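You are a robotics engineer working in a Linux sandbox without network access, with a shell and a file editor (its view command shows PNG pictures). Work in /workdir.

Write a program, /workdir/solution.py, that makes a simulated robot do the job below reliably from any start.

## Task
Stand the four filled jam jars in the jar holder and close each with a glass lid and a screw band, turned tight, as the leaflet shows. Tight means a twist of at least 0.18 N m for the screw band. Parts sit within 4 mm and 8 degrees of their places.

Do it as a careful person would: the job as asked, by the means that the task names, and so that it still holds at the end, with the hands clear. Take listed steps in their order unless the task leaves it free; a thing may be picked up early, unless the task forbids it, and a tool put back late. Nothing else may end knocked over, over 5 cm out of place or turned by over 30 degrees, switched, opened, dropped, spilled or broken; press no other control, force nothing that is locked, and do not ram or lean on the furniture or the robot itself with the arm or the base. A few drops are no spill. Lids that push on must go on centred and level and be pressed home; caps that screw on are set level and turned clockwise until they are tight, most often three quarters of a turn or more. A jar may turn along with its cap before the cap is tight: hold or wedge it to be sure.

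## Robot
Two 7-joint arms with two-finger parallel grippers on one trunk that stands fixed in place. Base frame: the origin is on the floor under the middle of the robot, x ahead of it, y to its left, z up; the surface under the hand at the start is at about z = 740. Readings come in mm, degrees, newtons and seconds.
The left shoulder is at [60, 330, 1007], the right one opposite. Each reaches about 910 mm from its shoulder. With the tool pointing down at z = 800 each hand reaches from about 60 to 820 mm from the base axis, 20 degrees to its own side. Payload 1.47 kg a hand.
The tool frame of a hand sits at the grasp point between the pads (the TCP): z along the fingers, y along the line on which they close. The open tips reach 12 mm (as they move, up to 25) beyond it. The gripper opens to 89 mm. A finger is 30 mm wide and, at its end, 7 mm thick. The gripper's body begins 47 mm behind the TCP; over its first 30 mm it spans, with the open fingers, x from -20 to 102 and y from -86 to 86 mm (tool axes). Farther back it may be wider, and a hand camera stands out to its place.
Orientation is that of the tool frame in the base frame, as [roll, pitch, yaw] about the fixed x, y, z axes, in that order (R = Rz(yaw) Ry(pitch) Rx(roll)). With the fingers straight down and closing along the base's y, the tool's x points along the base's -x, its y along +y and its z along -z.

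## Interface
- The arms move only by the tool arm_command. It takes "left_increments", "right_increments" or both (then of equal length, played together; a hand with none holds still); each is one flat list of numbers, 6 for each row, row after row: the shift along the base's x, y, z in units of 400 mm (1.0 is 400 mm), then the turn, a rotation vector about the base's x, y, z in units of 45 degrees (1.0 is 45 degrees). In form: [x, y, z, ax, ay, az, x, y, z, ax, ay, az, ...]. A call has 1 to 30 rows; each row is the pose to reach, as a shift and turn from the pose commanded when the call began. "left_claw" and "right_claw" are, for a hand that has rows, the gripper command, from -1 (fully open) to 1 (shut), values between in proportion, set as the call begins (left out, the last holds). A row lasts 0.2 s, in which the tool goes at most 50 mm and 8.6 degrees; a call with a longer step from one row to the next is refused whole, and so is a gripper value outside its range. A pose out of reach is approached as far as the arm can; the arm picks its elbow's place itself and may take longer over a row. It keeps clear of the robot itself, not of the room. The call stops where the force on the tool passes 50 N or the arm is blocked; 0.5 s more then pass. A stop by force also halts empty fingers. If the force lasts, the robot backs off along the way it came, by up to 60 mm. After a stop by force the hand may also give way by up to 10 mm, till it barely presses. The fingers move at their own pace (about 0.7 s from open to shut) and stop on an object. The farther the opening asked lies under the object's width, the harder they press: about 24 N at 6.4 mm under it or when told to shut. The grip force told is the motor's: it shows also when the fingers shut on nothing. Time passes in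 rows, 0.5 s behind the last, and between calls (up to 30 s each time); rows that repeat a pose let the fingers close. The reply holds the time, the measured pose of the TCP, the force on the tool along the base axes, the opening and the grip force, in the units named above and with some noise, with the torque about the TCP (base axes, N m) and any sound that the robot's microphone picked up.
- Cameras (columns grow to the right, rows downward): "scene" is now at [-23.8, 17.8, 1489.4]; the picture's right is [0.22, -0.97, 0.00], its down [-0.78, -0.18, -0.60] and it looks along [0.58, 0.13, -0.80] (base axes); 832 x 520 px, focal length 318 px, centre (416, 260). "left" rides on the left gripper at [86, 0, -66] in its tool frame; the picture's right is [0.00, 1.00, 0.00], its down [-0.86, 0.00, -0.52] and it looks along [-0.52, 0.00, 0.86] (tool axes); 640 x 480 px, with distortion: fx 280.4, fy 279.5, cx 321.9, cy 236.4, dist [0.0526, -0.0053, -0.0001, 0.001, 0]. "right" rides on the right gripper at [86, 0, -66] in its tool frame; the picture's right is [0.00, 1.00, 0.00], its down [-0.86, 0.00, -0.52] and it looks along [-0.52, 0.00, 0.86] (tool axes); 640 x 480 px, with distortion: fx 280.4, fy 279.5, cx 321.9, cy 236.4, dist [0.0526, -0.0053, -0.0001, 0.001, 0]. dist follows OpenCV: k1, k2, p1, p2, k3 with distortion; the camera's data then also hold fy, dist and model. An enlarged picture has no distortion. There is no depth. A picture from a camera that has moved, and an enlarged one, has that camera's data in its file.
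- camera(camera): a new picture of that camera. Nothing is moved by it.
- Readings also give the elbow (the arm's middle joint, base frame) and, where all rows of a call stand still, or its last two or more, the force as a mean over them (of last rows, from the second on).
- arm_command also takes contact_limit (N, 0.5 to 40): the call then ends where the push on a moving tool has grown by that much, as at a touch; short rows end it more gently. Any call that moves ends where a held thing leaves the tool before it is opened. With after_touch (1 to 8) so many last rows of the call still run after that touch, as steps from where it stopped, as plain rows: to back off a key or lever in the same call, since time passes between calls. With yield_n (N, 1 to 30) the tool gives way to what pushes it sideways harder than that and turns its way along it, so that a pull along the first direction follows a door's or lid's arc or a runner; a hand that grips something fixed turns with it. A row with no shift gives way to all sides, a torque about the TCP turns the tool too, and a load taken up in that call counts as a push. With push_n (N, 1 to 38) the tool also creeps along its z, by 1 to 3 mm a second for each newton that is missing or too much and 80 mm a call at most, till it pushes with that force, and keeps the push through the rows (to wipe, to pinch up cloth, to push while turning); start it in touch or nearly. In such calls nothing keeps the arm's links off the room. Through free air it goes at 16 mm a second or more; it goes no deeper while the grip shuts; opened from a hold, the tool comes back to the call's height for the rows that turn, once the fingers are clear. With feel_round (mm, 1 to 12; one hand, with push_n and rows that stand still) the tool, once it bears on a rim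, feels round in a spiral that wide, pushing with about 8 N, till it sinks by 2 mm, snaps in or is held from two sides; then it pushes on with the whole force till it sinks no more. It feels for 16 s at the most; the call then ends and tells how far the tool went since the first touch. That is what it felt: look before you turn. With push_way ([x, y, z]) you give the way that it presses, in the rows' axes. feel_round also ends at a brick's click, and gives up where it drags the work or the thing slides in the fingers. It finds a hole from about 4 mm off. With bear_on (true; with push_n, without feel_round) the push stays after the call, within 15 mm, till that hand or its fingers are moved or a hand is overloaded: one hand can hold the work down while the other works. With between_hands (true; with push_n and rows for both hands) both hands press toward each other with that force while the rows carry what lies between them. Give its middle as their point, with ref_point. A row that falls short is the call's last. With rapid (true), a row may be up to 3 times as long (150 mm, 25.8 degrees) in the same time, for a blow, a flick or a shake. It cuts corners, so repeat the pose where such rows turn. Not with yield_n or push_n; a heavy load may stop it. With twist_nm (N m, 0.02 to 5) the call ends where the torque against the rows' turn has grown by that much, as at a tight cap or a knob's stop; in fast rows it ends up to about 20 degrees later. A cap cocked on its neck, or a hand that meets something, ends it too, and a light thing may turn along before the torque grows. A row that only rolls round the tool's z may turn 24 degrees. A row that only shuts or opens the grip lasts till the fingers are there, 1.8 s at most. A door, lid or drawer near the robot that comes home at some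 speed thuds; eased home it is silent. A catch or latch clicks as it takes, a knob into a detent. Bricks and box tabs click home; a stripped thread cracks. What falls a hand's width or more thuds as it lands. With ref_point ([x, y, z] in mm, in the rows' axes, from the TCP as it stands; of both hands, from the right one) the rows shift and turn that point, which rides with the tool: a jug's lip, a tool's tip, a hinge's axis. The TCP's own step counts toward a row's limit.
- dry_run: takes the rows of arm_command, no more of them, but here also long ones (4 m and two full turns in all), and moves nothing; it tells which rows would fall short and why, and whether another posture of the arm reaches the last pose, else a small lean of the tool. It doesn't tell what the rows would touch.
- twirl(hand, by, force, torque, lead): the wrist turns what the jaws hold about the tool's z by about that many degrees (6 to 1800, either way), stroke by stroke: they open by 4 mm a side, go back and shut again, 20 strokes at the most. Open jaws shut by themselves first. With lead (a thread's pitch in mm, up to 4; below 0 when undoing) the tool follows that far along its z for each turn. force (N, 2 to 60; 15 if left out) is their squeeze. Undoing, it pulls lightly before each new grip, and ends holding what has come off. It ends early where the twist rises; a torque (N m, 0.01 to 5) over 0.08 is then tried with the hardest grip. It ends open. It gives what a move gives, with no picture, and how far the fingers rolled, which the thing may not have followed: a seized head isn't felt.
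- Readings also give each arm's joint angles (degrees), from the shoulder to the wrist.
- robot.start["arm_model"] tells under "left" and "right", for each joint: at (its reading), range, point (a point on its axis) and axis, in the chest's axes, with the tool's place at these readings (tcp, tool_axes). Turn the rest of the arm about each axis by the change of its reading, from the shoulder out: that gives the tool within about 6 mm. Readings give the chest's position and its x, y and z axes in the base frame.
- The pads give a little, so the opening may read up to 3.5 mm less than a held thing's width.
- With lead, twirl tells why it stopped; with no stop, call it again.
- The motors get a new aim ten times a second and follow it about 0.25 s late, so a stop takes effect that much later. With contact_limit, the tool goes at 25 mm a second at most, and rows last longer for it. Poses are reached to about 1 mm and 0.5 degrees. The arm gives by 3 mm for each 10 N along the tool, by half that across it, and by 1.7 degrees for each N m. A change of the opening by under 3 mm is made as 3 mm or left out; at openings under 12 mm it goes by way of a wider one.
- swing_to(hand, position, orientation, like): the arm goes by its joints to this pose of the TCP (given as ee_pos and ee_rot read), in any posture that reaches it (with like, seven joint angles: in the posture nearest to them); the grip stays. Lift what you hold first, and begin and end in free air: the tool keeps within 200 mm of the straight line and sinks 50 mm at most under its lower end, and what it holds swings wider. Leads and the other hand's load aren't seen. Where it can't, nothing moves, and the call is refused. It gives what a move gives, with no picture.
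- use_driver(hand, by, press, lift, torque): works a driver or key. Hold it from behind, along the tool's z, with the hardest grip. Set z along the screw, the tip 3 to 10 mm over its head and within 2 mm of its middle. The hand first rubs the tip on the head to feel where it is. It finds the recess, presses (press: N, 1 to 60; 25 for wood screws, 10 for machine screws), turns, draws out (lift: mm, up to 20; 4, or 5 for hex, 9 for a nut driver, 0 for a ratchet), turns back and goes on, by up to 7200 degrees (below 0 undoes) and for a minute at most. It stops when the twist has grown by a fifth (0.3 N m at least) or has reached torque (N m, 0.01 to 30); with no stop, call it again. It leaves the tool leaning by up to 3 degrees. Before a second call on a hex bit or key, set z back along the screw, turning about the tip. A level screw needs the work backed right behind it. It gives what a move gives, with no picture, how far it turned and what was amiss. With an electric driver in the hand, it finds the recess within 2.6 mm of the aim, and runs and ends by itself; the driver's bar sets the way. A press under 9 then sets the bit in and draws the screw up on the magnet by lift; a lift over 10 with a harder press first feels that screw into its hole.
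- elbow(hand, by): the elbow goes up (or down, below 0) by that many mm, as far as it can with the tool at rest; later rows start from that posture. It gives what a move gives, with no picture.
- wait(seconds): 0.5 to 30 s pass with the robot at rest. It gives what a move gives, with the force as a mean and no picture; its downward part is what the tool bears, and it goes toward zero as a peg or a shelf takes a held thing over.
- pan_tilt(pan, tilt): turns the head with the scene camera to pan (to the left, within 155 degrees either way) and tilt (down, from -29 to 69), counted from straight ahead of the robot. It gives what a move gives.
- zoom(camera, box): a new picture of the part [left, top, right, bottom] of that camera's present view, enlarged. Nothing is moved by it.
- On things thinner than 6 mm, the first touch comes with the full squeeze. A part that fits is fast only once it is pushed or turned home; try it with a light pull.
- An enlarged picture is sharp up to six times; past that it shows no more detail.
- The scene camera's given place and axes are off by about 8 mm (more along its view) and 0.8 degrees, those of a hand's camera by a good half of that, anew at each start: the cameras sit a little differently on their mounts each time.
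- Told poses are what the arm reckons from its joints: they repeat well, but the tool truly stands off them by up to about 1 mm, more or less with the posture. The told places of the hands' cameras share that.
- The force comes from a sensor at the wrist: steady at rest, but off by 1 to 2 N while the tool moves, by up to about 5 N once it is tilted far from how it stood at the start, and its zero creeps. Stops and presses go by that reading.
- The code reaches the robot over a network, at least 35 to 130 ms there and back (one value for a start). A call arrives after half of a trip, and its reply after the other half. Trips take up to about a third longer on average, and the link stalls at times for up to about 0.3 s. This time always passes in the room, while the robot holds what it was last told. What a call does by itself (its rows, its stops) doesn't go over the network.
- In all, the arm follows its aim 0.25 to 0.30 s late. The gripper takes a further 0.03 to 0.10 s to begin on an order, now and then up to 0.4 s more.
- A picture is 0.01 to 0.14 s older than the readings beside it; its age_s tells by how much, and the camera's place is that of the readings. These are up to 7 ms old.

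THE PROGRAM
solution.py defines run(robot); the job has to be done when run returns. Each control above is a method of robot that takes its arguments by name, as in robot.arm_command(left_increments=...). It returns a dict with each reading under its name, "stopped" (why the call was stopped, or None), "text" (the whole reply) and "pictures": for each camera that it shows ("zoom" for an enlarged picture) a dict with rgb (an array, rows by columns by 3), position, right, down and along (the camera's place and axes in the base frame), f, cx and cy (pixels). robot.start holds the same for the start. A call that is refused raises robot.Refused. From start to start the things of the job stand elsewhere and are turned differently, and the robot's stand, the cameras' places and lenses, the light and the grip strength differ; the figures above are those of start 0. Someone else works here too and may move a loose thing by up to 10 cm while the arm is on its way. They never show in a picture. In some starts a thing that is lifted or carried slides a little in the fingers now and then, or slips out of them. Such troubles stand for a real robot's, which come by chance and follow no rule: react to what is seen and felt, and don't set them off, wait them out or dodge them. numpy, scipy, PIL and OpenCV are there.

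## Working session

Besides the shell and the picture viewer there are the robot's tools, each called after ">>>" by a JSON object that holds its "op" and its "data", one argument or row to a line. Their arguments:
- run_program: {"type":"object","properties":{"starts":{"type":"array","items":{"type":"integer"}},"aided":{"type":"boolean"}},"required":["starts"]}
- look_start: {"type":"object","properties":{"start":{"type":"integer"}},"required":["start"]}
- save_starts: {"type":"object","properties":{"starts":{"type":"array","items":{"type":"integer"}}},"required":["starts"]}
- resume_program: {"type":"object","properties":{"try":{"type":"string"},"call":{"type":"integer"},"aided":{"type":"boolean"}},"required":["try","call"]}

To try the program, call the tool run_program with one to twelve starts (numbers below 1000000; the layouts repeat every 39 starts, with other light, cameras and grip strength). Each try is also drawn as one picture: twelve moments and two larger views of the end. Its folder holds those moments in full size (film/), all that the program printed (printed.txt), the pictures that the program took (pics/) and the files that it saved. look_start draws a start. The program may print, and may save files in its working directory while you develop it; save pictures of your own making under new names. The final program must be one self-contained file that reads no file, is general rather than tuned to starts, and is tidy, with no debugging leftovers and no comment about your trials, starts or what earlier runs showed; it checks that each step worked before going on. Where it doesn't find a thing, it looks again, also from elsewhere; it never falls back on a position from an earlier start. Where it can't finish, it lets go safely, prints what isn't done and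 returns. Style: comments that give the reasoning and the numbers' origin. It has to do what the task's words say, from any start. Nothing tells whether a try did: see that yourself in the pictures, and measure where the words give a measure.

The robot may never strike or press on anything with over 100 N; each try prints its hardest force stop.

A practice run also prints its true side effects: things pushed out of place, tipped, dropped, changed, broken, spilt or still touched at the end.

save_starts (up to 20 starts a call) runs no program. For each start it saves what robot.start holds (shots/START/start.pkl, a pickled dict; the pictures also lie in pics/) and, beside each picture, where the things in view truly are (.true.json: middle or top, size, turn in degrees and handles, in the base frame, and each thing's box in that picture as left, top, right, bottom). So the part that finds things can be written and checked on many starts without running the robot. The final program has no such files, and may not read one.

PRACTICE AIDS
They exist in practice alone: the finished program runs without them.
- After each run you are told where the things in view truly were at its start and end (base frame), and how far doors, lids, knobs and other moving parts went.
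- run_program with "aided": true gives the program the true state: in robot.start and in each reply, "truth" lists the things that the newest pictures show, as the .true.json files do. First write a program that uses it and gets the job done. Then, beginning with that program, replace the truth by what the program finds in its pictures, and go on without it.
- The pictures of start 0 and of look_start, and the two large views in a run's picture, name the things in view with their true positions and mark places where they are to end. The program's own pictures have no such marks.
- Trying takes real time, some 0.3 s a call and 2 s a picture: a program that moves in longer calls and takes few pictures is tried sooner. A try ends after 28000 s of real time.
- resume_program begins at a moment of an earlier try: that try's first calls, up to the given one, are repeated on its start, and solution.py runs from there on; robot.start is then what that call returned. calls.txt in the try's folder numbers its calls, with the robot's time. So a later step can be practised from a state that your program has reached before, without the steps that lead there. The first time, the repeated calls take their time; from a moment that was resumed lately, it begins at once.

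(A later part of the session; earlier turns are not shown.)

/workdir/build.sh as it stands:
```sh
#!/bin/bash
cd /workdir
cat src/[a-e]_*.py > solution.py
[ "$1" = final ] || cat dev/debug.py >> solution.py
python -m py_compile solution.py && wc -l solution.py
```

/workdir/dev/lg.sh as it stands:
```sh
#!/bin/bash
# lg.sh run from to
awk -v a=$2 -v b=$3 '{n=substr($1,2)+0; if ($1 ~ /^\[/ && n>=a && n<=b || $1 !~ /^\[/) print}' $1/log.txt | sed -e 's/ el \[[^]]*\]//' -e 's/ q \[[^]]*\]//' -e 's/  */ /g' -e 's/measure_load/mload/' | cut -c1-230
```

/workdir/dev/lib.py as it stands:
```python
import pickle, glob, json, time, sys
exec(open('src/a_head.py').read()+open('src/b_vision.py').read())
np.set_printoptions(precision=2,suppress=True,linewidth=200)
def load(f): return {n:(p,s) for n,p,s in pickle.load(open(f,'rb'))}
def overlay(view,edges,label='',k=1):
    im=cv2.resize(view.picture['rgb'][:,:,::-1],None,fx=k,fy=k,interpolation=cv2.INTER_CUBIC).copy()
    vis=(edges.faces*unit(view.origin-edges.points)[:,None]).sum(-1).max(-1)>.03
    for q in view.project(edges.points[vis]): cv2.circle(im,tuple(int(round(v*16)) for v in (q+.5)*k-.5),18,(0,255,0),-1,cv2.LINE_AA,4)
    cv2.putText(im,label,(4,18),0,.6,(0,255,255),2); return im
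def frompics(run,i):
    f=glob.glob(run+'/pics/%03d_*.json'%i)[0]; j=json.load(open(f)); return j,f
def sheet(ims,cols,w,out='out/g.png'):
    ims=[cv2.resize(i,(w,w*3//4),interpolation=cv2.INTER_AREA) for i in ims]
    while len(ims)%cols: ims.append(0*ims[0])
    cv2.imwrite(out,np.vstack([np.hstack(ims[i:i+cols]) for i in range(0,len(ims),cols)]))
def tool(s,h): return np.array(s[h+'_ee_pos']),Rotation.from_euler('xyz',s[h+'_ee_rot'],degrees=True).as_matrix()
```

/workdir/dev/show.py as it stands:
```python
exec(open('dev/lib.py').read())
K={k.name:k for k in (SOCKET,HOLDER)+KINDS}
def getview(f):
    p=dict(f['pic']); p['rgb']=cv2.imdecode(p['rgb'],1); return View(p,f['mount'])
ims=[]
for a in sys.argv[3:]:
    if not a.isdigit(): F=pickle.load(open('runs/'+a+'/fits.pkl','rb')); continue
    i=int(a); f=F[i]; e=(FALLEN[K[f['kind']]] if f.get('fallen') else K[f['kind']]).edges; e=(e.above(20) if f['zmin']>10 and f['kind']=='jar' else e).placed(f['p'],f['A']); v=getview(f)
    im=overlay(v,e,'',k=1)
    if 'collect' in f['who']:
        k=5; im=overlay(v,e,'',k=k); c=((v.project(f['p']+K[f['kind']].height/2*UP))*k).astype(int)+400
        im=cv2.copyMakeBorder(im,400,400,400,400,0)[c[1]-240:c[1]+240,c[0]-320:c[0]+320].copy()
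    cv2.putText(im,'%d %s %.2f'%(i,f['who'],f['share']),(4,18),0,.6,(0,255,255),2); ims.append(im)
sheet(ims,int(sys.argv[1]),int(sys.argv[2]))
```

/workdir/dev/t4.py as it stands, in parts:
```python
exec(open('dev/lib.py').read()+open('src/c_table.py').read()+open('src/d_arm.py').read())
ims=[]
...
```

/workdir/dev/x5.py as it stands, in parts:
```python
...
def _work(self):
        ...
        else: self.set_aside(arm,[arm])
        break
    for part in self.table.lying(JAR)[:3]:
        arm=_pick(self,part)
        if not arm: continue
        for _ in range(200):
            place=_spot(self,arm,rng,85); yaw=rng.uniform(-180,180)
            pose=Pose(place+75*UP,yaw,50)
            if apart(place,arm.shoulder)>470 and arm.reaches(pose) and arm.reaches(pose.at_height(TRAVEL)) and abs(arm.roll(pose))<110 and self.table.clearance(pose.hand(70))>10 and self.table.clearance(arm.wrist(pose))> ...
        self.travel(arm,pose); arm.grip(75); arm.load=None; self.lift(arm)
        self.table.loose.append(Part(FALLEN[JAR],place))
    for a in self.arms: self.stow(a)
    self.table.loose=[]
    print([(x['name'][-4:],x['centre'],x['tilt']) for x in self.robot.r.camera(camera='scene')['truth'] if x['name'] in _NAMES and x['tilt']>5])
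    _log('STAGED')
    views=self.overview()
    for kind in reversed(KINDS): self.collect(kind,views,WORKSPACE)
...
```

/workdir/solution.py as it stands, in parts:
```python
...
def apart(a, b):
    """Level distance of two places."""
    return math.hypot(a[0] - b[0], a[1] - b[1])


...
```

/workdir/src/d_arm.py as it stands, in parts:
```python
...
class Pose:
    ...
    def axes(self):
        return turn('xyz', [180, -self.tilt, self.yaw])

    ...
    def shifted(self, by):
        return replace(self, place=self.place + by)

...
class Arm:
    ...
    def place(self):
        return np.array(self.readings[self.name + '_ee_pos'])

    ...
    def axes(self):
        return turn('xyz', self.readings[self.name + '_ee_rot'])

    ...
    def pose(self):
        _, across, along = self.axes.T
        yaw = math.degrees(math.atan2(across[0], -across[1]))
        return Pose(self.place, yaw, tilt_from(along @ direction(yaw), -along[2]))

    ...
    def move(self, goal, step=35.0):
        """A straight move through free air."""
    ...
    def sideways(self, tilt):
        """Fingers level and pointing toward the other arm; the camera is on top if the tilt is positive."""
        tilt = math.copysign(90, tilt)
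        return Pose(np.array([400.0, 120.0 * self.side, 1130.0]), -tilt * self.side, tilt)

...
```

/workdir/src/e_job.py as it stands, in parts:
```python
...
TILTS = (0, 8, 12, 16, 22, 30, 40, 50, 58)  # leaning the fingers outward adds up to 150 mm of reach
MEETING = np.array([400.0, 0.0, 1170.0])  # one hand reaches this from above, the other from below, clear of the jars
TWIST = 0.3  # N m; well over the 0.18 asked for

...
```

>>> {"op": "run_program", "data": {
  "starts": [1,15,17,7,12],
  "aided": true
}}

```text
start 1: the program ran to its end; ended at 960 s after 603 calls; force stops 0; side effects: none; picture: runs/035_start1/film.png
truly, at the start (base frame, mm): filled jam jar middle [425.0, 141.0, 777.0], turned 140.0 degrees; glass jar lid middle [564.0, -246.0, 748.0], turned -55.0 degrees; filled jam jar middle [633.0, 256.0, 777.0], turned -82.0 degrees; glass jar lid middle [651.0, -244.0, 748.0], turned -118.0 degrees; filled jam jar middle [666.0, 74.0, 777.0], turned 152.0 degrees; glass jar lid middle [424.0, -67.0, 748.0], turned -138.0 degrees; filled jam jar middle [484.0, 324.0, 777.0], turned 118.0 degrees; glass jar lid middle [718.0, -52.0, 748.0], turned -71.0 degrees; screw band middle [583.0, -342.0, 750.0], turned -40.0 degrees; screw band middle [315.0, -114.0, 750.0], turned 50.0 degrees; screw band middle [289.0, -257.0, 750.0], turned -178.0 degrees; screw band middle [808.0, -325.0, 750.0], turned -84.0 degrees
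truly, at the end (base frame, mm): filled jam jar middle [616.0, -19.0, 791.0], turned 91.0 degrees; glass jar lid middle [617.0, -20.0, 830.0], turned -40.0 degrees; filled jam jar middle [524.0, -111.0, 791.0], turned 28.0 degrees; glass jar lid middle [524.0, -20.0, 830.0], turned -14.0 degrees; filled jam jar middle [524.0, -19.0, 791.0], turned 150.0 degrees; glass jar lid middle [525.0, -111.0, 830.0], turned -156.0 degrees; filled jam jar middle [616.0, -110.0, 791.0], turned 88.0 degrees; glass jar lid middle [617.0, -111.0, 830.0], turned -73.0 degrees; screw band middle [616.0, -110.0, 827.0], turned -120.0 degrees; screw band middle [524.0, -19.0, 827.0], turned 148.0 degrees; screw band middle [616.0, -19.0, 827.0], turned 121.0 degrees; screw band middle [524.0, -111.0, 827.0], turned -154.0 degrees; sound rhubarb stick middle [537.0, -442.0, 757.0], turned 3.0 degrees; blemished rhubarb stick middle [537.0, -496.0, 757.0], turned -2.0 degrees; sound rhubarb stick middle [663.0, -442.0, 757.0], turned 0.0 degrees; sound rhubarb stick middle [537.0, -550.0, 757.0], turned 4.0 degrees
[]
All four jars are closed tight.

start 15: the program crashed; ended at 212 s after 127 calls; force stops 0; side effects: jj jar is still touched; picture: runs/035_start15/film.png
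truly, at the start (base frame, mm): filled jam jar middle [715.0, 76.0, 777.0], turned 150.0 degrees; glass jar lid middle [443.0, -313.0, 748.0], turned 0.0 degrees; filled jam jar middle [612.0, 118.0, 777.0], turned 17.0 degrees; glass jar lid middle [444.0, -249.0, 748.0], turned -94.0 degrees; filled jam jar middle [482.0, 88.0, 777.0], turned -47.0 degrees; glass jar lid middle [832.0, -333.0, 748.0], turned -36.0 degrees; filled jam jar middle [697.0, 249.0, 777.0], turned -102.0 degrees; glass jar lid middle [591.0, -360.0, 748.0], turned -98.0 degrees; screw band middle [641.0, -278.0, 750.0], turned 97.0 degrees; screw band middle [407.0, -41.0, 750.0], turned 110.0 degrees; screw band middle [750.0, -319.0, 750.0], turned -106.0 degrees; screw band middle [726.0, -17.0, 750.0], turned 58.0 degrees; sound rhubarb stick middle [537.0, -442.0, 757.0], turned 3.0 degrees; blemished rhubarb stick middle [537.0, -496.0, 757.0], turned -2.0 degrees
truly, at the end (base frame, mm): filled jam jar middle [715.0, 76.0, 777.0], turned 150.0 degrees; glass jar lid middle [443.0, -313.0, 748.0], turned 0.0 degrees; filled jam jar middle [793.0, 304.0, 888.0], turned -26.0 degrees; glass jar lid middle [444.0, -249.0, 748.0], turned -94.0 degrees; filled jam jar middle [482.0, 88.0, 777.0], turned -47.0 degrees; glass jar lid middle [832.0, -333.0, 748.0], turned -36.0 degrees; filled jam jar middle [631.0, 297.0, 766.0], turned -10.0 degrees; glass jar lid middle [559.0, 217.0, 748.0], turned 159.0 degrees; screw band middle [641.0, -278.0, 750.0], turned 97.0 degrees; screw band middle [340.0, -32.0, 750.0], turned -177.0 degrees; screw band middle [750.0, -319.0, 750.0], turned -106.0 degrees; screw band middle [726.0, -17.0, 750.0], turned 58.0 degrees; sound rhubarb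 stick middle [537.0, -442.0, 757.0], turned 3.0 degrees; jar closing leaflet middle [880.0, -42.0, 873.0], turned -90.0 degrees; blemished rhubarb stick middle [537.0, -496.0, 757.0], turned -2.0 degrees; sound rhubarb stick middle [663.0, -442.0, 757.0], turned 0.0 degrees
Traceback (most recent call last):
  File "solution.py", line 1284, in run
    try: _run(_Robot(robot))
         ~~~~^^^^^^^^^^^^^^^
  File "solution.py", line 1229, in run
    job.work()
    ~~~~~~~~^^
  File "solution.py", line 1324, in _work
    self.travel(arm,pose); arm.grip(75); arm.load=None; self.lift(arm)
    ~~~~~~~~~~~^^^^^^^^^^
  File "solution.py", line 835, in travel
    arm.move(pose)
    ~~~~~~~~^^^^^^
  File "solution.py", line 752, in move
    raise Trouble(f'the {self.name} arm was {stopped}')
<run_path>.Trouble: the left arm was stopped in row 9 (left hand): the arm was blocked (forearm on something outside); the commanded pose is now the measured one

start 17: the program crashed; ended at 100 s after 53 calls; force stops 0; side effects: jj lid is still touched; picture: runs/035_start17/film.png
truly, at the start (base frame, mm): filled jam jar middle [410.0, 31.0, 777.0], turned -33.0 degrees; glass jar lid middle [388.0, -100.0, 748.0], turned -47.0 degrees; filled jam jar middle [500.0, 169.0, 777.0], turned 24.0 degrees; glass jar lid middle [673.0, -211.0, 748.0], turned -26.0 degrees; filled jam jar middle [694.0, 118.0, 777.0], turned -112.0 degrees; glass jar lid middle [555.0, 85.0, 748.0], turned -156.0 degrees; filled jam jar middle [710.0, 252.0, 777.0], turned 2.0 degrees; glass jar lid middle [563.0, -256.0, 748.0], turned 177.0 degrees; screw band middle [272.0, -222.0, 750.0], turned 110.0 degrees; screw band middle [477.0, -230.0, 750.0], turned 96.0 degrees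; screw band middle [412.0, -335.0, 750.0], turned 42.0 degrees; screw band middle [715.0, -343.0, 750.0], turned 14.0 degrees; sound rhubarb stick middle [537.0, -442.0, 757.0], turned 3.0 degrees; blemished rhubarb stick middle [537.0, -496.0, 757.0], turned -2.0 degrees
truly, at the end (base frame, mm): filled jam jar middle [410.0, 31.0, 777.0], turned -33.0 degrees; glass jar lid middle [402.0, 1.0, 1169.0], turned 3.0 degrees; filled jam jar middle [500.0, 169.0, 777.0], turned 24.0 degrees; glass jar lid middle [673.0, -211.0, 748.0], turned -26.0 degrees; filled jam jar middle [694.0, 118.0, 777.0], turned -112.0 degrees; glass jar lid middle [555.0, 85.0, 748.0], turned -156.0 degrees; glass jar lid middle [563.0, -256.0, 748.0], turned 177.0 degrees; screw band middle [272.0, -222.0, 750.0], turned 110.0 degrees; screw band middle [477.0, -230.0, 750.0], turned 96.0 degrees; screw band middle [412.0, -335.0, 750.0], turned 42.0 degrees; screw band middle [715.0, -343.0, 750.0], turned 14.0 degrees
Traceback (most recent call last):
  File "solution.py", line 1284, in run
    try: _run(_Robot(robot))
         ~~~~^^^^^^^^^^^^^^^
  File "solution.py", line 1229, in run
    job.work()
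    ~~~~~~~~^^
  File "solution.py", line 1309, in _work
    self.stand_up(arm); arm=self.other(arm)
    ~~~~~~~~~~~~~^^^^^
  File "solution.py", line 1278, in g
    try: return f(self, *a, **k)
                ~^^^^^^^^^^^^^^^
  File "solution.py", line 1035, in stand_up
    self.stow(giver)
    ~~~~~~~~~^^^^^^^
  File "solution.py", line 819, in stow
    arm.move(pose.shifted(-60 * pose.axes[:, 2]), step=15)
    ~~~~~~~~^^^^^^^^^^^^^^^^^^^^^^^^^^^^^^^^^^^^^^^^^^^^^^
  File "solution.py", line 752, in move
    raise Trouble(f'the {self.name} arm was {stopped}')
<run_path>.Trouble: the left arm was stopped in row 5 (left hand): the arm was blocked (hand on something outside); the commanded pose is now the measured one

start 7: the program ran to its end; ended at 923 s after 546 calls; force stops 0; side effects: none; picture: runs/035_start7/film.png
truly, at the start (base frame, mm): filled jam jar middle [624.0, 94.0, 777.0], turned 180.0 degrees; glass jar lid middle [396.0, -108.0, 748.0], turned 113.0 degrees; filled jam jar middle [392.0, 139.0, 777.0], turned 104.0 degrees; glass jar lid middle [476.0, 13.0, 748.0], turned -118.0 degrees; filled jam jar middle [779.0, -67.0, 777.0], turned 94.0 degrees; glass jar lid middle [470.0, -178.0, 748.0], turned 105.0 degrees; filled jam jar middle [573.0, 256.0, 777.0], turned 148.0 degrees; glass jar lid middle [789.0, -145.0, 748.0], turned 122.0 degrees; screw band middle [595.0, -282.0, 750.0], turned 177.0 degrees; screw band middle [716.0, -291.0, 750.0], turned 110.0 degrees; screw band middle [690.0, -201.0, 750.0], turned 142.0 degrees; screw band middle [803.0, -357.0, 750.0], turned 97.0 degrees; sound rhubarb stick middle [587.0, -604.0, 757.0], turned -3.0 degrees; sound rhubarb stick middle [587.0, -550.0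, 757.0], turned 4.0 degrees; sound rhubarb stick middle [587.0, -658.0, 757.0], turned -1.0 degrees; blemished rhubarb stick middle [587.0, -496.0, 757.0], turned -2.0 degrees
truly, at the end (base frame, mm): filled jam jar middle [575.0, -111.0, 791.0], turned 90.0 degrees; glass jar lid middle [666.0, -112.0, 830.0], turned 99.0 degrees; filled jam jar middle [666.0, -111.0, 791.0], turned -29.0 degrees; glass jar lid middle [574.0, -20.0, 830.0], turned -103.0 degrees; filled jam jar middle [666.0, -20.0, 791.0], turned 30.0 degrees; glass jar lid middle [667.0, -20.0, 830.0], turned 103.0 degrees; filled jam jar middle [574.0, -19.0, 791.0], turned -30.0 degrees; glass jar lid middle [575.0, -112.0, 830.0], turned 136.0 degrees; screw band middle [574.0, -19.0, 827.0], turned -119.0 degrees; screw band middle [666.0, -111.0, 827.0], turned 43.0 degrees; screw band middle [666.0, -19.0, 827.0], turned 96.0 degrees; screw band middle [575.0, -111.0, 827.0], turned 9.0 degrees; sound rhubarb stick middle [587.0, -442.0, 757.0], turned 3.0 degrees; blemished rhubarb stick middle [587.0, -496.0, 757.0], turned -2.0 degrees; sound rhubarb stick middle [587.0, -550.0, 757.0], turned 4.0 degrees; sound rhubarb stick middle [713.0, -442.0, 757.0], turned 0.0 degrees
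[(' jar', [508.0, -255.0, 766.0], 90), (' lid', [345.0, -280.0, 748.0], 180), (' jar', [516.0, 205.0, 766.0], 90), ('band', [710.0, 442.0, 750.0], 180)]
All four jars are closed tight.

start 12: the program ran to its end; ended at 1008 s after 624 calls; force stops 0; side effects: none; picture: runs/035_start12/film.png
truly, at the start (base frame, mm): filled jam jar middle [717.0, 338.0, 777.0], turned 78.0 degrees; glass jar lid middle [573.0, -57.0, 748.0], turned -73.0 degrees; filled jam jar middle [512.0, 493.0, 777.0], turned -70.0 degrees; glass jar lid middle [404.0, -70.0, 748.0], turned 144.0 degrees; filled jam jar middle [725.0, 117.0, 777.0], turned 105.0 degrees; glass jar lid middle [422.0, 232.0, 748.0], turned -64.0 degrees; filled jam jar middle [569.0, 311.0, 777.0], turned -111.0 degrees; glass jar lid middle [665.0, -10.0, 748.0], turned -19.0 degrees; screw band middle [488.0, -142.0, 750.0], turned 57.0 degrees; screw band middle [800.0, -216.0, 750.0], turned 115.0 degrees; screw band middle [738.0, -28.0, 750.0], turned -178.0 degrees; screw band middle [658.0, -137.0, 750.0], turned -78.0 degrees; sound rhubarb stick middle [537.0, -242.0, 757.0], turned 3.0 degrees; blemished rhubarb stick middle [537.0, -296.0, 757.0], turned -2.0 degrees; sound rhubarb stick middle [537.0, -350.0, 757.0], turned 3.0 degrees; sound rhubarb stick middle [663.0, -242.0, 757.0], turned 0.0 degrees
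truly, at the end (base frame, mm): filled jam jar middle [616.0, 89.0, 791.0], turned -152.0 degrees; glass jar lid middle [615.0, 180.0, 830.0], turned -59.0 degrees; filled jam jar middle [615.0, 181.0, 791.0], turned -150.0 degrees; glass jar lid middle [524.0, 88.0, 830.0], turned -127.0 degrees; filled jam jar middle [525.0, 89.0, 791.0], turned -91.0 degrees; glass jar lid middle [616.0, 90.0, 830.0], turned -81.0 degrees; filled jam jar middle [524.0, 181.0, 791.0], turned 29.0 degrees; glass jar lid middle [524.0, 181.0, 830.0], turned -4.0 degrees; screw band middle [615.0, 181.0, 827.0], turned -18.0 degrees; screw band middle [616.0, 89.0, 827.0], turned 44.0 degrees; screw band middle [524.0, 181.0, 827.0], turned 94.0 degrees; screw band middle [525.0, 89.0, 827.0], turned -147.0 degrees; sound rhubarb stick middle [537.0, -350.0, 757.0], turned 3.0 degrees; blemished rhubarb stick middle [537.0, -296.0, 757.0], turned -2.0 degrees; sound rhubarb stick middle [537.0, -404.0, 757.0], turned -3.0 degrees; sound rhubarb stick middle [537.0, -242.0, 757.0], turned 3.0 degrees
[(' jar', [334.0, -272.0, 766.0], 90), (' lid', [323.0, 289.0, 748.0], 180), (' jar', [410.0, 375.0, 766.0], 90), (' jar', [633.0, 415.0, 766.0], 90), ('band', [338.0, -44.0, 750.0], 180)]
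Trouble: the jar is not seen in the hand.
All four jars are closed tight.
```

```bash
cd /workdir && f(){ sed -e 's/  */ /g' | cut -c1-260; }; echo 15; grep -E "^\[[0-9]+\] +(arm_c|swing)|HOVER|STAND" runs/035_start15/log.txt | tail -3 | f; echo 17; grep -E "^\[[0-9]+\] +(arm_c|swing)|HOVER|STAND|FIT" runs/035_start17/log.txt | tail -14 | f; echo 12; grep -B6 -A8 "RECOVER" runs/035_start12/log.txt | f; echo; for r in 1 7 12; do grep -E -A3 "STAND_UP" runs/035_start$r/log.txt | grep -E "swing . \[ (399|400)" | f | sed -e 's/F \[.*gap//'; done
```

```text
15
[123] arm_c l [612.9 118.2 788.8] [179.9 0. 16.3] F [0.3, -0.1, 0.3] gap 51.9 q [21 35 0 97 0 46 36] el [ 259 251 1213] t 207.8 
[124] arm_c l [612.4 118.2 899.4] [180. 0. 16.3] F [0.3, 0.1, -3.0] gap 51.9 q [21 26 0 92 0 60 36] el [ 225 265 1245] t 209.4 
[127] arm_c l [786. 305.1 900.1] [-179.4 -47.4 -26.4] F [0.6, -3.3, 0.7] gap 51.9 q [-33 42 40 100 6 3 -43] el [ 268 428 1196] t 212.4 stopped in row 9 (left hand): the arm was blocked (forearm on something outside); the commanded pose is now th {'the left for
17
[40] FIT#34 measure_load<_pick lid share 0.79 at [386.3 -98.9 873.7] moved [-0.1 1.1 -0.5] [0. 0. 0.] 0.2s ('err', [-0.7, 0.1, -0.6], 'tilt', 1)
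[40] STAND_UP left
[41] swing l [ 480.1 350. 1100.3] [-179.8 0.1 0. ] F [0.4, -0.1, -0.2] gap 44.4 q [ 0 -10 -1 106 0 84 -2] el [ 55 331 1305] t 81.3 
[42] swing l [ 400.1 119.9 1130.1] [137.4 90. 47.5] F [0.6, -1.3, 0.5] gap 44.4 q [ -6 -19 0 143 85 96 55] el [ 13 325 1301] t 84.2 
[43] arm_c l [ 400.6 -0.7 1150.7] [ 0. -0.1 -90. ] F [0.0, -1.9, 1.4] gap 44.4 q [ 15 42 25 121 137 155 15] el [ 279 246 1191] t 87.5 
[44] arm_c r [ 479.9 -350.1 1099.7] [179.9 0.2 0. ] F [-0.2, 0.3, 0.1] gap 55.9 q [ 0 -10 -3 106 0 84 -2] el [ 56 -333 1305] t 88.8 
[45] arm_c r [ 480.4 -350. 1233.6] [179.9 -0.3 0. ] F [0.4, 0.1, 0.4] gap 55.9 q [ 0 -2 -3 74 0 107 -2] el [ 101 -331 1302] t 90.3 
[46] arm_c r [ 399.3 0.3 1233.2] [-179.8 -0.1 -0.1] F [-0.2, -0.1, 0.2] gap 55.9 q [ 28 10 19 59 -3 110 46] el [ 141 -265 1285] t 93.3 
[48] FIT#35 measure<stand_up lid* share 0.80 at [ 404.5 1.2 1163.2] moved [ 1.6 -4.9 0.7] [-1.1 0.8 0. ] 0.2s ('err', [2.3, 0.3, 2.0], 'tilt', 180)
[49] arm_c r [ 404.1 0.7 1208.3] [179.9 0.3 0. ] F [0.1, -0.3, 0.2] gap 55.9 q [ 27 8 19 66 -2 105 45] el [ 133 -271 1290] t 94.5 
[50] arm_c r [ 404.3 1.2 1189.1] [-179.7 -0.2 0. ] F [-0.4, -0.1, 0.6] gap 55.9 q [ 26 5 18 73 -1 100 45] el [ 122 -280 1294] t 96.1 lim 4 
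[51] arm_c r [ 404.6 1.1 1188.9] [-179.7 -0.1 0. ] F [-0.1, 0.1, 0.5] gap 43.9 q [ 26 5 18 73 -1 100 45] el [ 122 -280 1294] t 97.4 
[52] arm_c l [ 400.8 -0.3 1150.3] [ -0.1 0. -90. ] F [0.1, -1.4, 1.7] gap 55.9 q [ 15 42 25 121 137 155 15] el [ 278 247 1190] t 98.6 
[53] arm_c l [ 400.3 -0.4 1097.6] [ 0.4 -0.1 -90. ] F [0.0, -1.4, 1.7] gap 55.9 q [ 20 50 18 117 132 160 11] el [ 295 223 1155] t 100.4 stopped in row 5 (left hand): the arm was blocked (hand on something outside); the commanded pose is now the m {'the left wr
12
[251] FIT#88 measure<put_on socket share 0.80 at [525.4 182. 753.7] moved [ 2.1 0.4 -0.3] [0. 0. 0.1] 0.1s 
[252] arm_c r [527.1 183. 899.3] [180. 0.1 30.4] F [-0.1, -0.3, 0.1] gap 52.9 q [ 38 55 20 47 -16 79 23] el [ 257 -147 1135] t 424.6 
[253] arm_c r [527.5 183.2 847. ] [-179.9 -0.1 29.9] F [-0.2, -0.3, 0.5] gap 52.9 q [ 37 56 19 54 -17 71 24] el [ 263 -150 1129] t 425.6 
[255] FIT#89 measure_load<put_on jar share 0.54 at [525.8 180.5 785.9] moved [ 0.8 1.5 -1.9] [0. 0. 0.] 0.2s ('err', [-0.2, -2.6, -3.1], 'tilt', 3)
[255] FIT#90 measure_load<put_on jar share 0.55 at [526.3 182.2 788.2] moved [-0.5 0.3 0.5] [-0. -0.4 0. ] 0.6s ('err', [0.5, -0.8, -0.8], 'tilt', 3)
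[255] TROUBLE in put_on the jar is not seen in the hand
[255] RECOVER
[256] arm_c r [527.5 182.5 898.7] [-180. 0.1 29.9] F [0.4, -0.4, -0.1] gap 52.9 q [ 38 54 19 47 -16 79 23] el [ 257 -148 1136] t 427.8 
[257] swing r [ 480.4 -349.5 1100.3] [179.9 -0.1 0. ] F [0.4, -0.4, -0.1] gap 52.9 q [ 0 -11 -3 106 0 84 -2] el [ 55 -333 1304] t 430.7 
[257] SET_ASIDE right 
[258] arm_c r [ 371.8 -300.4 900.2] [180. 0.1 5.5] F [0.1, -0.5, 0.2] gap 52.9 q [ 4 -26 1 153 0 52 0] el [ -20 -334 1293] t 433.6 
[259] arm_c r [ 372.3 -299.9 838.8] [180. 0.1 5.6] F [0.3, -0.7, 0.5] gap 52.9 q [ 4 -17 1 158 0 39 0] el [ 22 -331 1301] t 434.6 
[259] SET_DOWN right [370.0, -300.0, 740.0] 
[260] arm_c r [ 371.4 -299. 831.1] [-180. -0.1 5.5] F [-0.3, -1.0, 0.0] gap 52.9 q [ 4 -16 1 159 0 37 0] el [ 27 -331 1303] t 435.6 
[261] arm_c r [ 373.2 -299.3 797.4] [179.9 -0.2 5.5] F [0.1, -0.6, 0.4] gap 52.5 q [ 4 -9 1 160 0 29 0] el [ 62 -328 1305] t 439.4 lim 5 stopped in row 16 (right hand): the force on the tool changed by as much as was asked; the commanded pose now 

[43] swing r [ 400.1 -119.8 1130.5] [ 60.6 90. 150.6]  44.1 q [ -6 -19 -1 143 85 95 55] el [ 13 -326 1300] t 86.4 
[78] swing l [ 399.7 120.5 1129.7] [-96.8 90. 173.2]  51.3 q [ -6 -19 0 143 85 96 55] el [ 14 325 1301] t 140.8 
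[198] swing l [ 400.1 120.2 1130.6] [-153.2 89.9 116.8]  60.0 q [ -6 -19 -1 143 85 95 55] el [ 12 326 1301] t 337.6 
[240] swing r [ 400.1 -119.6 1129.9] [ 89.9 89.9 179.9]  59.7 q [ -7 -19 0 143 85 96 55] el [ 13 -323 1301] t 396.8 
[282] swing l [ 399.9 119.4 1129.8] [-92.7 89.9 177.2]  59.7 q [ -7 -19 0 143 85 96 55] el [ 14 323 1301] t 449.4 
[398] swing l [ 399.7 119.8 1130. ] [ -81.6 89.9 -171.6]  44.4 q [ -7 -19 0 143 85 96 55] el [ 13 324 1301] t 579.8 
[528] swing r [ 399.7 -120. 1129.8] [ 78.2 89.8 168.4]  51.9 q [ -6 -19 -1 143 85 96 55] el [ 12 -325 1300] t 733.3 
[43] swing r [ 399.9 -120.3 1130.2] [-103.2 90. -12.9]  44.1 q [ -7 -19 0 143 85 96 55] el [ 12 -325 1301] t 91.0 
[79] swing r [ 399.9 -119.7 1129.9] [-164.8 89.8 -74.8]  51.6 q [ -6 -19 0 143 85 95 55] el [ 12 -325 1301] t 149.3 
[199] swing r [ 399.8 -119.8 1130.1] [-60.4 90. 29.9]  60.0 q [ -5 -19 -1 143 85 95 55] el [ 14 -326 1301] t 357.1 
[241] swing l [ 400.5 120.3 1129.6] [134.2 90. 44.2]  60.0 q [ -5 -19 -1 143 85 95 55] el [ 13 326 1300] t 415.4 
[355] swing r [ 399.7 -119.9 1129.8] [ 113.1 90. -156.7]  43.5 q [ -5 -19 -1 143 85 95 55] el [ 12 -327 1301] t 548.0 
[472] swing l [ 399.5 120.3 1129.9] [ -75.5 89.9 -165.7]  51.9 q [ -7 -19 0 143 85 96 55] el [ 14 324 1301] t 693.1 
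[43] swing r [ 400.1 -120.3 1129.7] [ 150.5 89.9 -119.2]  43.7 q [ -7 -19 0 143 85 96 55] el [ 13 -325 1300] t 88.9 
[79] swing r [ 400.7 -119.4 1129.7] [-129.2 89.9 -39.3]  51.4 q [ -6 -19 -1 143 85 95 55] el [ 13 -326 1300] t 148.1 
[191] swing l [ 400.3 120.1 1130. ] [113.2 -89.9 -23.3]  59.9 q [ -6 -19 -1 143 85 95 -124] el [ 13 326 1300] t 339.8 
[234] swing l [ 400.2 120.1 1129.5] [ -84.2 89.8 -174.2]  59.9 q [ -7 -19 0 143 85 96 55] el [ 14 323 1301] t 400.2 
[300] swing l [ 400.3 119.6 1130. ] [-150.8 89.8 119.3]  59.9 q [ -7 -19 0 143 85 96 55] el [ 13 324 1301] t 488.6 
[416] swing l [ 399.5 120.1 1130.7] [-134.3 89.8 135.7]  44.4 q [ -7 -19 0 143 85 96 56] el [ 12 325 1301] t 623.9 
[549] swing l [ 400.2 119.6 1130.6] [88.6 90. -1.5]  50.7 q [ -5 -19 -1 143 85 95 55] el [ 13 327 1300] t 778.8 
```

```bash
cd /workdir && grep -E "blocked" runs/035_start15/log.txt runs/035_start17/log.txt | sed -e 's/.*stopped in/stopped in/' | cut -c1-400; python dev/show.py 3 600 035_start12 85 86 87 88 89 90; dev/lg.sh runs/035_start12 232 251 | grep -v swing
```

```text
stopped in row 9 (left hand): the arm was blocked (forearm on something outside); the commanded pose is now th {'the left forearm leant on something, up to 77 N': '', 'hardest press of base, trunk or arm so far': '46 N', 'stops so far': 1}
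stopped in row 9 (left hand): the arm was blocked (forearm on something outside); the commanded pose is now the measured one
stopped in row 5 (left hand): the arm was blocked (hand on something outside); the commanded pose is now the m {'the left wrist leant on something, up to 16 N': '', 'stops so far': 1}
stopped in row 5 (left hand): the arm was blocked (hand on something outside); the commanded pose is now the measured one
stopped in row 5 (left hand): the arm was blocked (hand on something outside); the commanded pose is now the measured one
[232] FIT#85 mload<advance jar* share 0.63 at [651.1 419.9 863.1] moved [-0.2 -0.1 -0.1] [0. 0. 0.] 0.2s ('err', [-0.4, -0.5, -0.1], 'tilt', 90)
[232] STAND_UP left
[235] arm_c l [ 399.6 11.3 1144.5] [108.9 89.8 18.9] F [0.2, 0.0, -2.3] gap 59.9 t 401.7 
[236] arm_c r [ 479.8 -349.9 1231.5] [179.9 -0.1 0. ] F [-0.2, -0.7, 0.3] gap 63.6 t 403.3 
[237] arm_c r [ 399.6 0.1 1231.8] [179.9 0. -0.1] F [-0.5, -0.4, 0.3] gap 63.6 t 406.3 
[239] FIT#86 measure<stand_up jar share 0.83 at [ 400.4 -0.1 1126.3] moved [-0.4 -0.6 -2.2] [-1.3 -2.5 -0.4] 0.3s ('err', [0.4, 0.1, -0.7], 'tilt', 3)
[239] TAKE right ('jar', [400.0, -2.0, 1126.0], 120) ('pose', 360, 0.0)
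[240] arm_c r [ 401. -1.5 1238.3] [-179.9 0.3 0.4] F [-0.4, -0.2, 0.8] gap 63.6 t 407.7 
[241] arm_c r [ 400.6 -2.5 1184.1] [179.9 0. -0.1] F [-0.1, -0.8, -0.5] gap 63.6 t 411.1 lim 4 
[242] arm_c r [ 400.6 -2.5 1184.2] [180. 0. -0.2] F [-0.2, -0.5, 0.0] gap 52.9 t 412.9 
[243] arm_c l [ 399.6 11.5 1144.4] [107.2 89.8 17.2] F [0.1, 0.0, 0.3] gap 72.2 t 414.1 
[244] arm_c l [ 400.1 71.2 1144.3] [109.9 89.8 20.1] F [0.2, -0.2, 0.4] gap 72.2 t 415.8 
[245] arm_c l [ 399.8 119.5 1130.4] [-99.8 89.8 170.3] F [0.3, -0.2, 0.4] gap 72.2 t 416.8 
[248] FIT#87 mload<stand_up jar share 0.59 at [ 398.5 -2.6 1124.9] moved [ 1.9 0.1 -1.4] [0. 0. 0.] 0.2s ('err', [-1.5, -0.6, -1.1], 'tilt', 3)
[248] PUT_ON right [524.0, 181.0, 754.0] 
[249] arm_c r [477.2 154.6 901. ] [-180. -0.2 29.9] F [0.0, -0.3, -0.3] gap 52.9 t 423.2 
[251] FIT#88 measure<put_on socket share 0.80 at [525.4 182. 753.7] moved [ 2.1 0.4 -0.3] [0. 0. 0.1] 0.1s 
```

View /workdir/out/g.png

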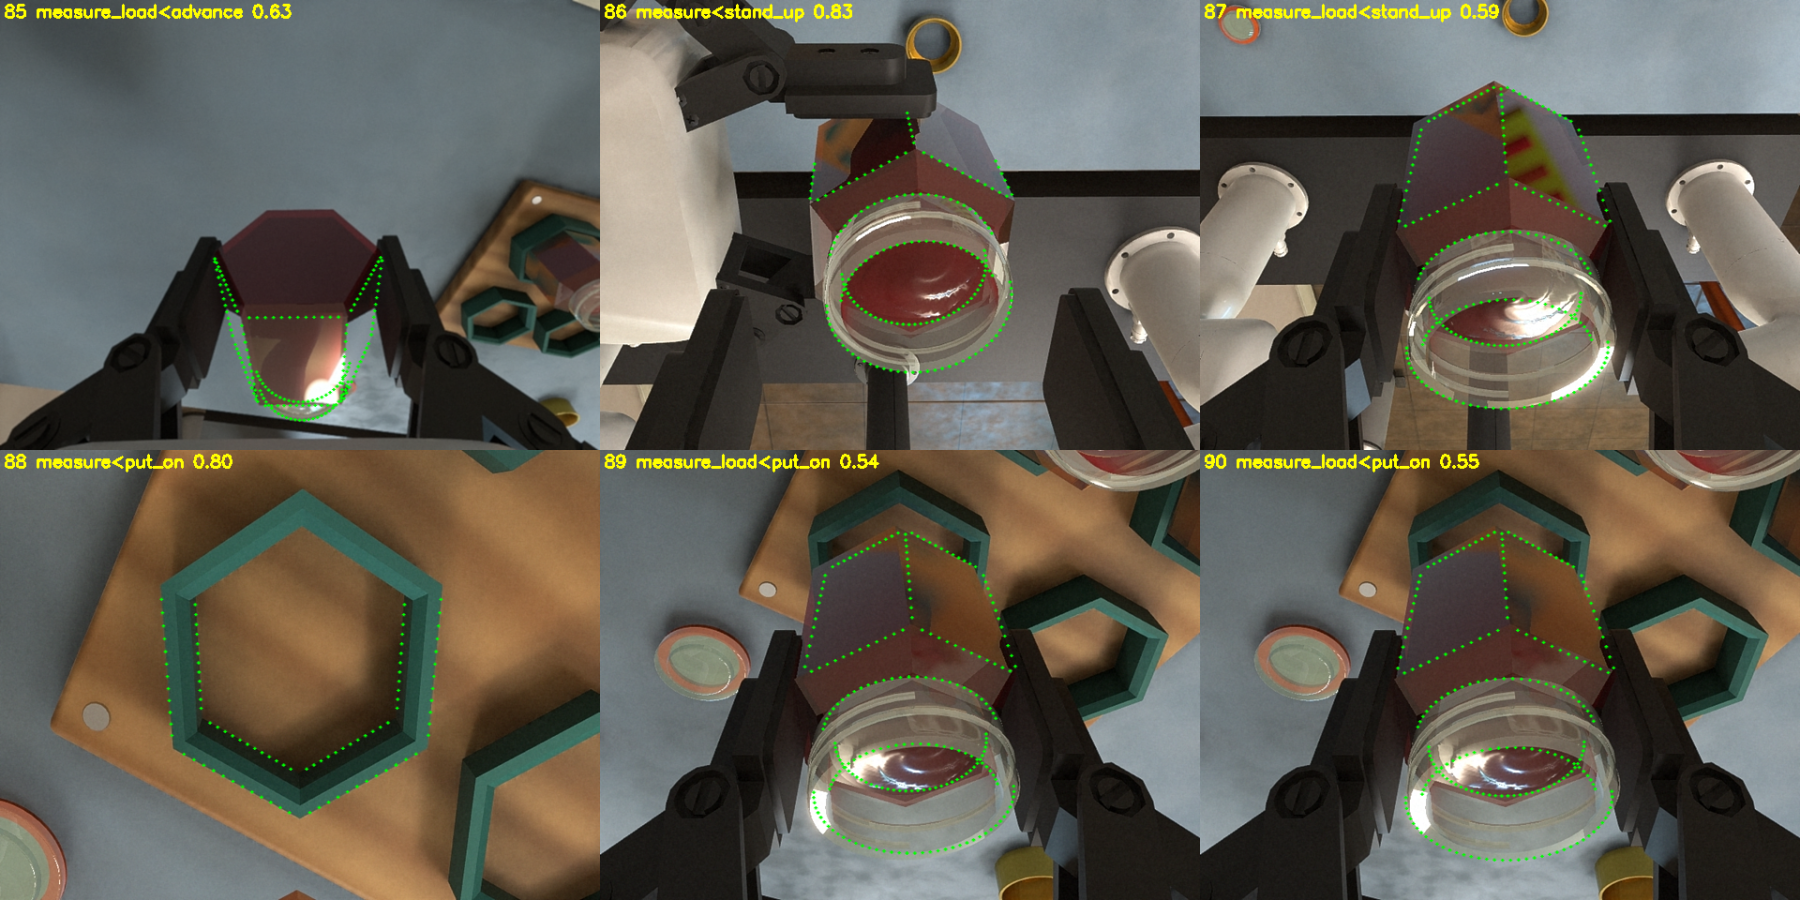

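```bash
cd /workdir && python - <<'E'
p='src/d_arm.py'; s=open(p).read()
s=s.replace("np.array([400.0, 120.0 * self.side, 1130.0])","np.array([380.0, 120.0 * self.side, 1165.0])")
open(p,'w').write(s)
p='src/e_job.py'; s=open(p).read()
s=s.replace("""MEETING = np.array([400.0, 0.0, 1170.0])  # one hand reaches this from above, the other from below, clear of the jars
""","""# For a handover: one hand still reaches this from above, and the other's wrist, 285 under its TCP, clears the jars.
MEETING = np.array([360.0, 0.0, 1205.0])
""")
s=s.replace("arm.move(pose.shifted(-60 * pose.axes[:, 2]), step=15)","arm.move(pose.shifted(-40 * pose.axes[:, 2]), step=15)")
open(p,'w').write(s)
p='dev/x5.py'; s=open(p).read()
s=s.replace("if apart(place,arm.shoulder)>470 and","if place[1]<self.table.centre[1]+270 and apart(place,arm.shoulder)>470 and")
open(p,'w').write(s)
E
./build.sh; cat dev/x5.py >> solution.py
```

```text
1287 solution.py
```

>>> {"op": "run_program", "data": {
  "starts": [15,17,3,13],
  "aided": true
}}

```text
start 15: the program ran to its end; ended at 1055 s after 661 calls; force stops 0; side effects: none; picture: runs/036_start15/film.png
truly, at the start (base frame, mm): filled jam jar middle [715.0, 76.0, 777.0], turned 150.0 degrees; glass jar lid middle [443.0, -313.0, 748.0], turned 0.0 degrees; filled jam jar middle [612.0, 118.0, 777.0], turned 17.0 degrees; glass jar lid middle [444.0, -249.0, 748.0], turned -94.0 degrees; filled jam jar middle [482.0, 88.0, 777.0], turned -47.0 degrees; glass jar lid middle [832.0, -333.0, 748.0], turned -36.0 degrees; filled jam jar middle [697.0, 249.0, 777.0], turned -102.0 degrees; glass jar lid middle [591.0, -360.0, 748.0], turned -98.0 degrees; screw band middle [641.0, -278.0, 750.0], turned 97.0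 degrees; screw band middle [407.0, -41.0, 750.0], turned 110.0 degrees; screw band middle [750.0, -319.0, 750.0], turned -106.0 degrees; screw band middle [726.0, -17.0, 750.0], turned 58.0 degrees; sound rhubarb stick middle [537.0, -442.0, 757.0], turned 3.0 degrees; blemished rhubarb stick middle [537.0, -496.0, 757.0], turned -2.0 degrees
truly, at the end (base frame, mm): filled jam jar middle [524.0, -19.0, 791.0], turned -152.0 degrees; glass jar lid middle [616.0, -111.0, 830.0], turned 14.0 degrees; filled jam jar middle [523.0, -111.0, 791.0], turned 89.0 degrees; glass jar lid middle [616.0, -19.0, 830.0], turned -79.0 degrees; filled jam jar middle [617.0, -111.0, 791.0], turned -31.0 degrees; glass jar lid middle [524.0, -111.0, 830.0], turned -5.0 degrees; filled jam jar middle [616.0, -19.0, 791.0], turned -90.0 degrees; glass jar lid middle [524.0, -18.0, 830.0], turned 96.0 degrees; screw band middle [617.0, -111.0, 827.0], turned -12.0 degrees; screw band middle [524.0, -19.0, 827.0], turned -111.0 degrees; screw band middle [616.0, -19.0, 827.0], turned 179.0 degrees; screw band middle [523.0, -110.0, 827.0], turned -46.0 degrees; sound rhubarb stick middle [537.0, -442.0, 757.0], turned 3.0 degrees; blemished rhubarb stick middle [537.0, -496.0, 757.0], turned -2.0 degrees; sound rhubarb stick middle [663.0, -442.0, 757.0], turned 0.0 degrees; sound rhubarb stick middle [537.0, -550.0, 757.0], turned 4.0 degrees
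[(' jar', [304.0, -277.0, 766.0], 90), (' jar', [696.0, 183.0, 766.0], 90), (' jar', [380.0, -134.0, 766.0], 90), (' lid', [559.0, 217.0, 748.0], 180), ('band', [339.0, -32.0, 750.0], 180)]
Trouble: the right arm was stopped in row 5 (right hand): the held thing left the tool; the commanded pose is now the measured one.
Trouble: the left arm was stopped in row 5 (left hand): the held thing left the tool; the commanded pose is now the measured one.
Trouble: the left arm was stopped in row 5 (left hand): the held thing left the tool; the commanded pose is now the measured one.
Trouble: the right arm was stopped in row 5 (right hand): the held thing left the tool; the commanded pose is now the measured one.
All four jars are closed tight.

start 17: the program crashed; ended at 204 s after 122 calls; force stops 0; side effects: none; picture: runs/036_start17/film.png
truly, at the start (base frame, mm): filled jam jar middle [410.0, 31.0, 777.0], turned -33.0 degrees; glass jar lid middle [388.0, -100.0, 748.0], turned -47.0 degrees; filled jam jar middle [500.0, 169.0, 777.0], turned 24.0 degrees; glass jar lid middle [673.0, -211.0, 748.0], turned -26.0 degrees; filled jam jar middle [694.0, 118.0, 777.0], turned -112.0 degrees; glass jar lid middle [555.0, 85.0, 748.0], turned -156.0 degrees; filled jam jar middle [710.0, 252.0, 777.0], turned 2.0 degrees; glass jar lid middle [563.0, -256.0, 748.0], turned 177.0 degrees; screw band middle [272.0, -222.0, 750.0], turned 110.0 degrees; screw band middle [477.0, -230.0, 750.0], turned 96.0 degrees; screw band middle [412.0, -335.0, 750.0], turned 42.0 degrees; screw band middle [715.0, -343.0, 750.0], turned 14.0 degrees; sound rhubarb stick middle [537.0, -442.0, 757.0], turned 3.0 degrees; blemished rhubarb stick middle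 [537.0, -496.0, 757.0], turned -2.0 degrees
truly, at the end (base frame, mm): 
Traceback (most recent call last):
  File "solution.py", line 1285, in run
    try: _run(_Robot(robot))
         ~~~~^^^^^^^^^^^^^^^
  File "solution.py", line 1230, in run
    job.work()
    ~~~~~~~~^^
  File "solution.py", line 1319, in _work
    arm=_pick(self,part)
  File "solution.py", line 1296, in _pick
    self.take(arm,part,load,p); self.lift(arm); self.measure_load(arm)
                                ~~~~~~~~~^^^^^
  File "solution.py", line 814, in lift
    arm.move(arm.pose.at_height(TRAVEL), step=25)
    ~~~~~~~~^^^^^^^^^^^^^^^^^^^^^^^^^^^^^^^^^^^^^
  File "solution.py", line 752, in move
    raise Trouble(f'the {self.name} arm was {stopped}')
<run_path>.Trouble: the left arm was stopped in row 5 (left hand): the held thing left the tool; the commanded pose is now the measured one

start 3: the program ran to its end; ended at 922 s after 592 calls; force stops 0; side effects: none; picture: runs/036_start3/film.png
truly, at the start (base frame, mm): filled jam jar middle [512.0, 244.0, 777.0], turned 18.0 degrees; glass jar lid middle [543.0, 146.0, 748.0], turned 45.0 degrees; filled jam jar middle [627.0, 214.0, 777.0], turned 6.0 degrees; glass jar lid middle [650.0, -243.0, 748.0], turned -4.0 degrees; filled jam jar middle [773.0, 23.0, 777.0], turned 61.0 degrees; glass jar lid middle [655.0, 130.0, 748.0], turned 46.0 degrees; filled jam jar middle [738.0, 259.0, 777.0], turned 62.0 degrees; glass jar lid middle [783.0, 140.0, 748.0], turned 55.0 degrees; screw band middle [574.0, -272.0, 750.0], turned -100.0 degrees; screw band middle [489.0, -27.0, 750.0], turned -127.0 degrees; screw band middle [775.0, -221.0, 750.0], turned -84.0 degrees; screw band middle [759.0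, -127.0, 750.0], turned 55.0 degrees; sound rhubarb stick middle [587.0, -392.0, 757.0], turned 3.0 degrees; blemished rhubarb stick middle [587.0, -446.0, 757.0], turned -2.0 degrees
truly, at the end (base frame, mm): filled jam jar middle [575.0, 31.0, 791.0], turned 30.0 degrees; glass jar lid middle [666.0, 31.0, 830.0], turned 46.0 degrees; filled jam jar middle [666.0, -61.0, 791.0], turned -29.0 degrees; glass jar lid middle [574.0, -60.0, 830.0], turned 111.0 degrees; filled jam jar middle [666.0, 31.0, 791.0], turned 31.0 degrees; glass jar lid middle [666.0, -61.0, 830.0], turned -12.0 degrees; filled jam jar middle [573.0, -61.0, 791.0], turned 90.0 degrees; glass jar lid middle [575.0, 31.0, 830.0], turned 40.0 degrees; screw band middle [573.0, -61.0, 827.0], turned -122.0 degrees; screw band middle [666.0, -61.0, 827.0], turned 89.0 degrees; screw band middle [666.0, 31.0, 827.0], turned -154.0 degrees; screw band middle [575.0, 31.0, 827.0], turned 1.0 degrees; sound rhubarb stick middle [587.0, -392.0, 757.0], turned 3.0 degrees; blemished rhubarb stick middle [587.0, -446.0, 757.0], turned -2.0 degrees; sound rhubarb stick middle [587.0, -500.0, 757.0], turned 4.0 degrees; sound rhubarb stick middle [587.0, -554.0, 757.0], turned -3.0 degrees
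[(' jar', [603.0, -214.0, 766.0], 90), (' lid', [683.0, 431.0, 748.0], 180), (' jar', [339.0, -214.0, 766.0], 90), ('band', [360.0, -50.0, 750.0], 180)]
Trouble: the left arm was stopped in row 5 (left hand): the held thing left the tool; the commanded pose is now the measured one.
All four jars are closed tight.

start 13: the program ran to its end; ended at 909 s after 584 calls; force stops 0; side effects: none; picture: runs/036_start13/film.png
truly, at the start (base frame, mm): filled jam jar middle [461.0, 214.0, 777.0], turned -24.0 degrees; glass jar lid middle [510.0, -150.0, 748.0], turned -141.0 degrees; filled jam jar middle [585.0, 190.0, 777.0], turned -28.0 degrees; glass jar lid middle [723.0, 2.0, 748.0], turned 178.0 degrees; filled jam jar middle [779.0, 199.0, 777.0], turned -67.0 degrees; glass jar lid middle [650.0, -206.0, 748.0], turned -86.0 degrees; filled jam jar middle [588.0, 286.0, 777.0], turned 37.0 degrees; glass jar lid middle [338.0, -86.0, 748.0], turned 53.0 degrees; screw band middle [385.0, -171.0, 750.0], turned 1.0 degrees; screw band middle [398.0, 7.0, 750.0], turned -158.0 degrees; screw band middle [722.0, -89.0, 750.0], turned 52.0 degrees; screw band middle [568.0, -279.0, 750.0], turned 91.0 degrees; sound rhubarb stick middle [537.0, -392.0, 757.0], turned 3.0 degrees; blemished rhubarb stick middle [537.0, -446.0, 757.0], turned -2.0 degrees; sound rhubarb stick middle [663.0, -392.0, 757.0], turned 0.0 degrees
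truly, at the end (base frame, mm): filled jam jar middle [616.0, -62.0, 791.0], turned -91.0 degrees; glass jar lid middle [524.0, -61.0, 830.0], turned -124.0 degrees; filled jam jar middle [524.0, -61.0, 791.0], turned -92.0 degrees; glass jar lid middle [616.0, 31.0, 830.0], turned 178.0 degrees; filled jam jar middle [616.0, 30.0, 791.0], turned -90.0 degrees; glass jar lid middle [616.0, -61.0, 830.0], turned -73.0 degrees; filled jam jar middle [524.0, 31.0, 791.0], turned 29.0 degrees; glass jar lid middle [524.0, 31.0, 830.0], turned 164.0 degrees; screw band middle [616.0, 30.0, 827.0], turned -88.0 degrees; screw band middle [616.0, -62.0, 827.0], turned 102.0 degrees; screw band middle [524.0, 31.0, 827.0], turned -94.0 degrees; screw band middle [524.0, -61.0, 827.0], turned 14.0 degrees; sound rhubarb stick middle [537.0, -392.0, 757.0], turned 3.0 degrees; blemished rhubarb stick middle [537.0, -446.0, 757.0], turned -2.0 degrees; sound rhubarb stick middle [537.0, -500.0, 757.0], turned 3.0 degrees; sound rhubarb stick middle [663.0, -392.0, 757.0], turned 0.0 degrees
[(' jar', [301.0, -262.0, 766.0], 90), (' jar', [611.0, 213.0, 766.0], 90), (' lid', [314.0, 305.0, 748.0], 180), ('band', [357.0, 127.0, 750.0], 180)]
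All four jars are closed tight.
```

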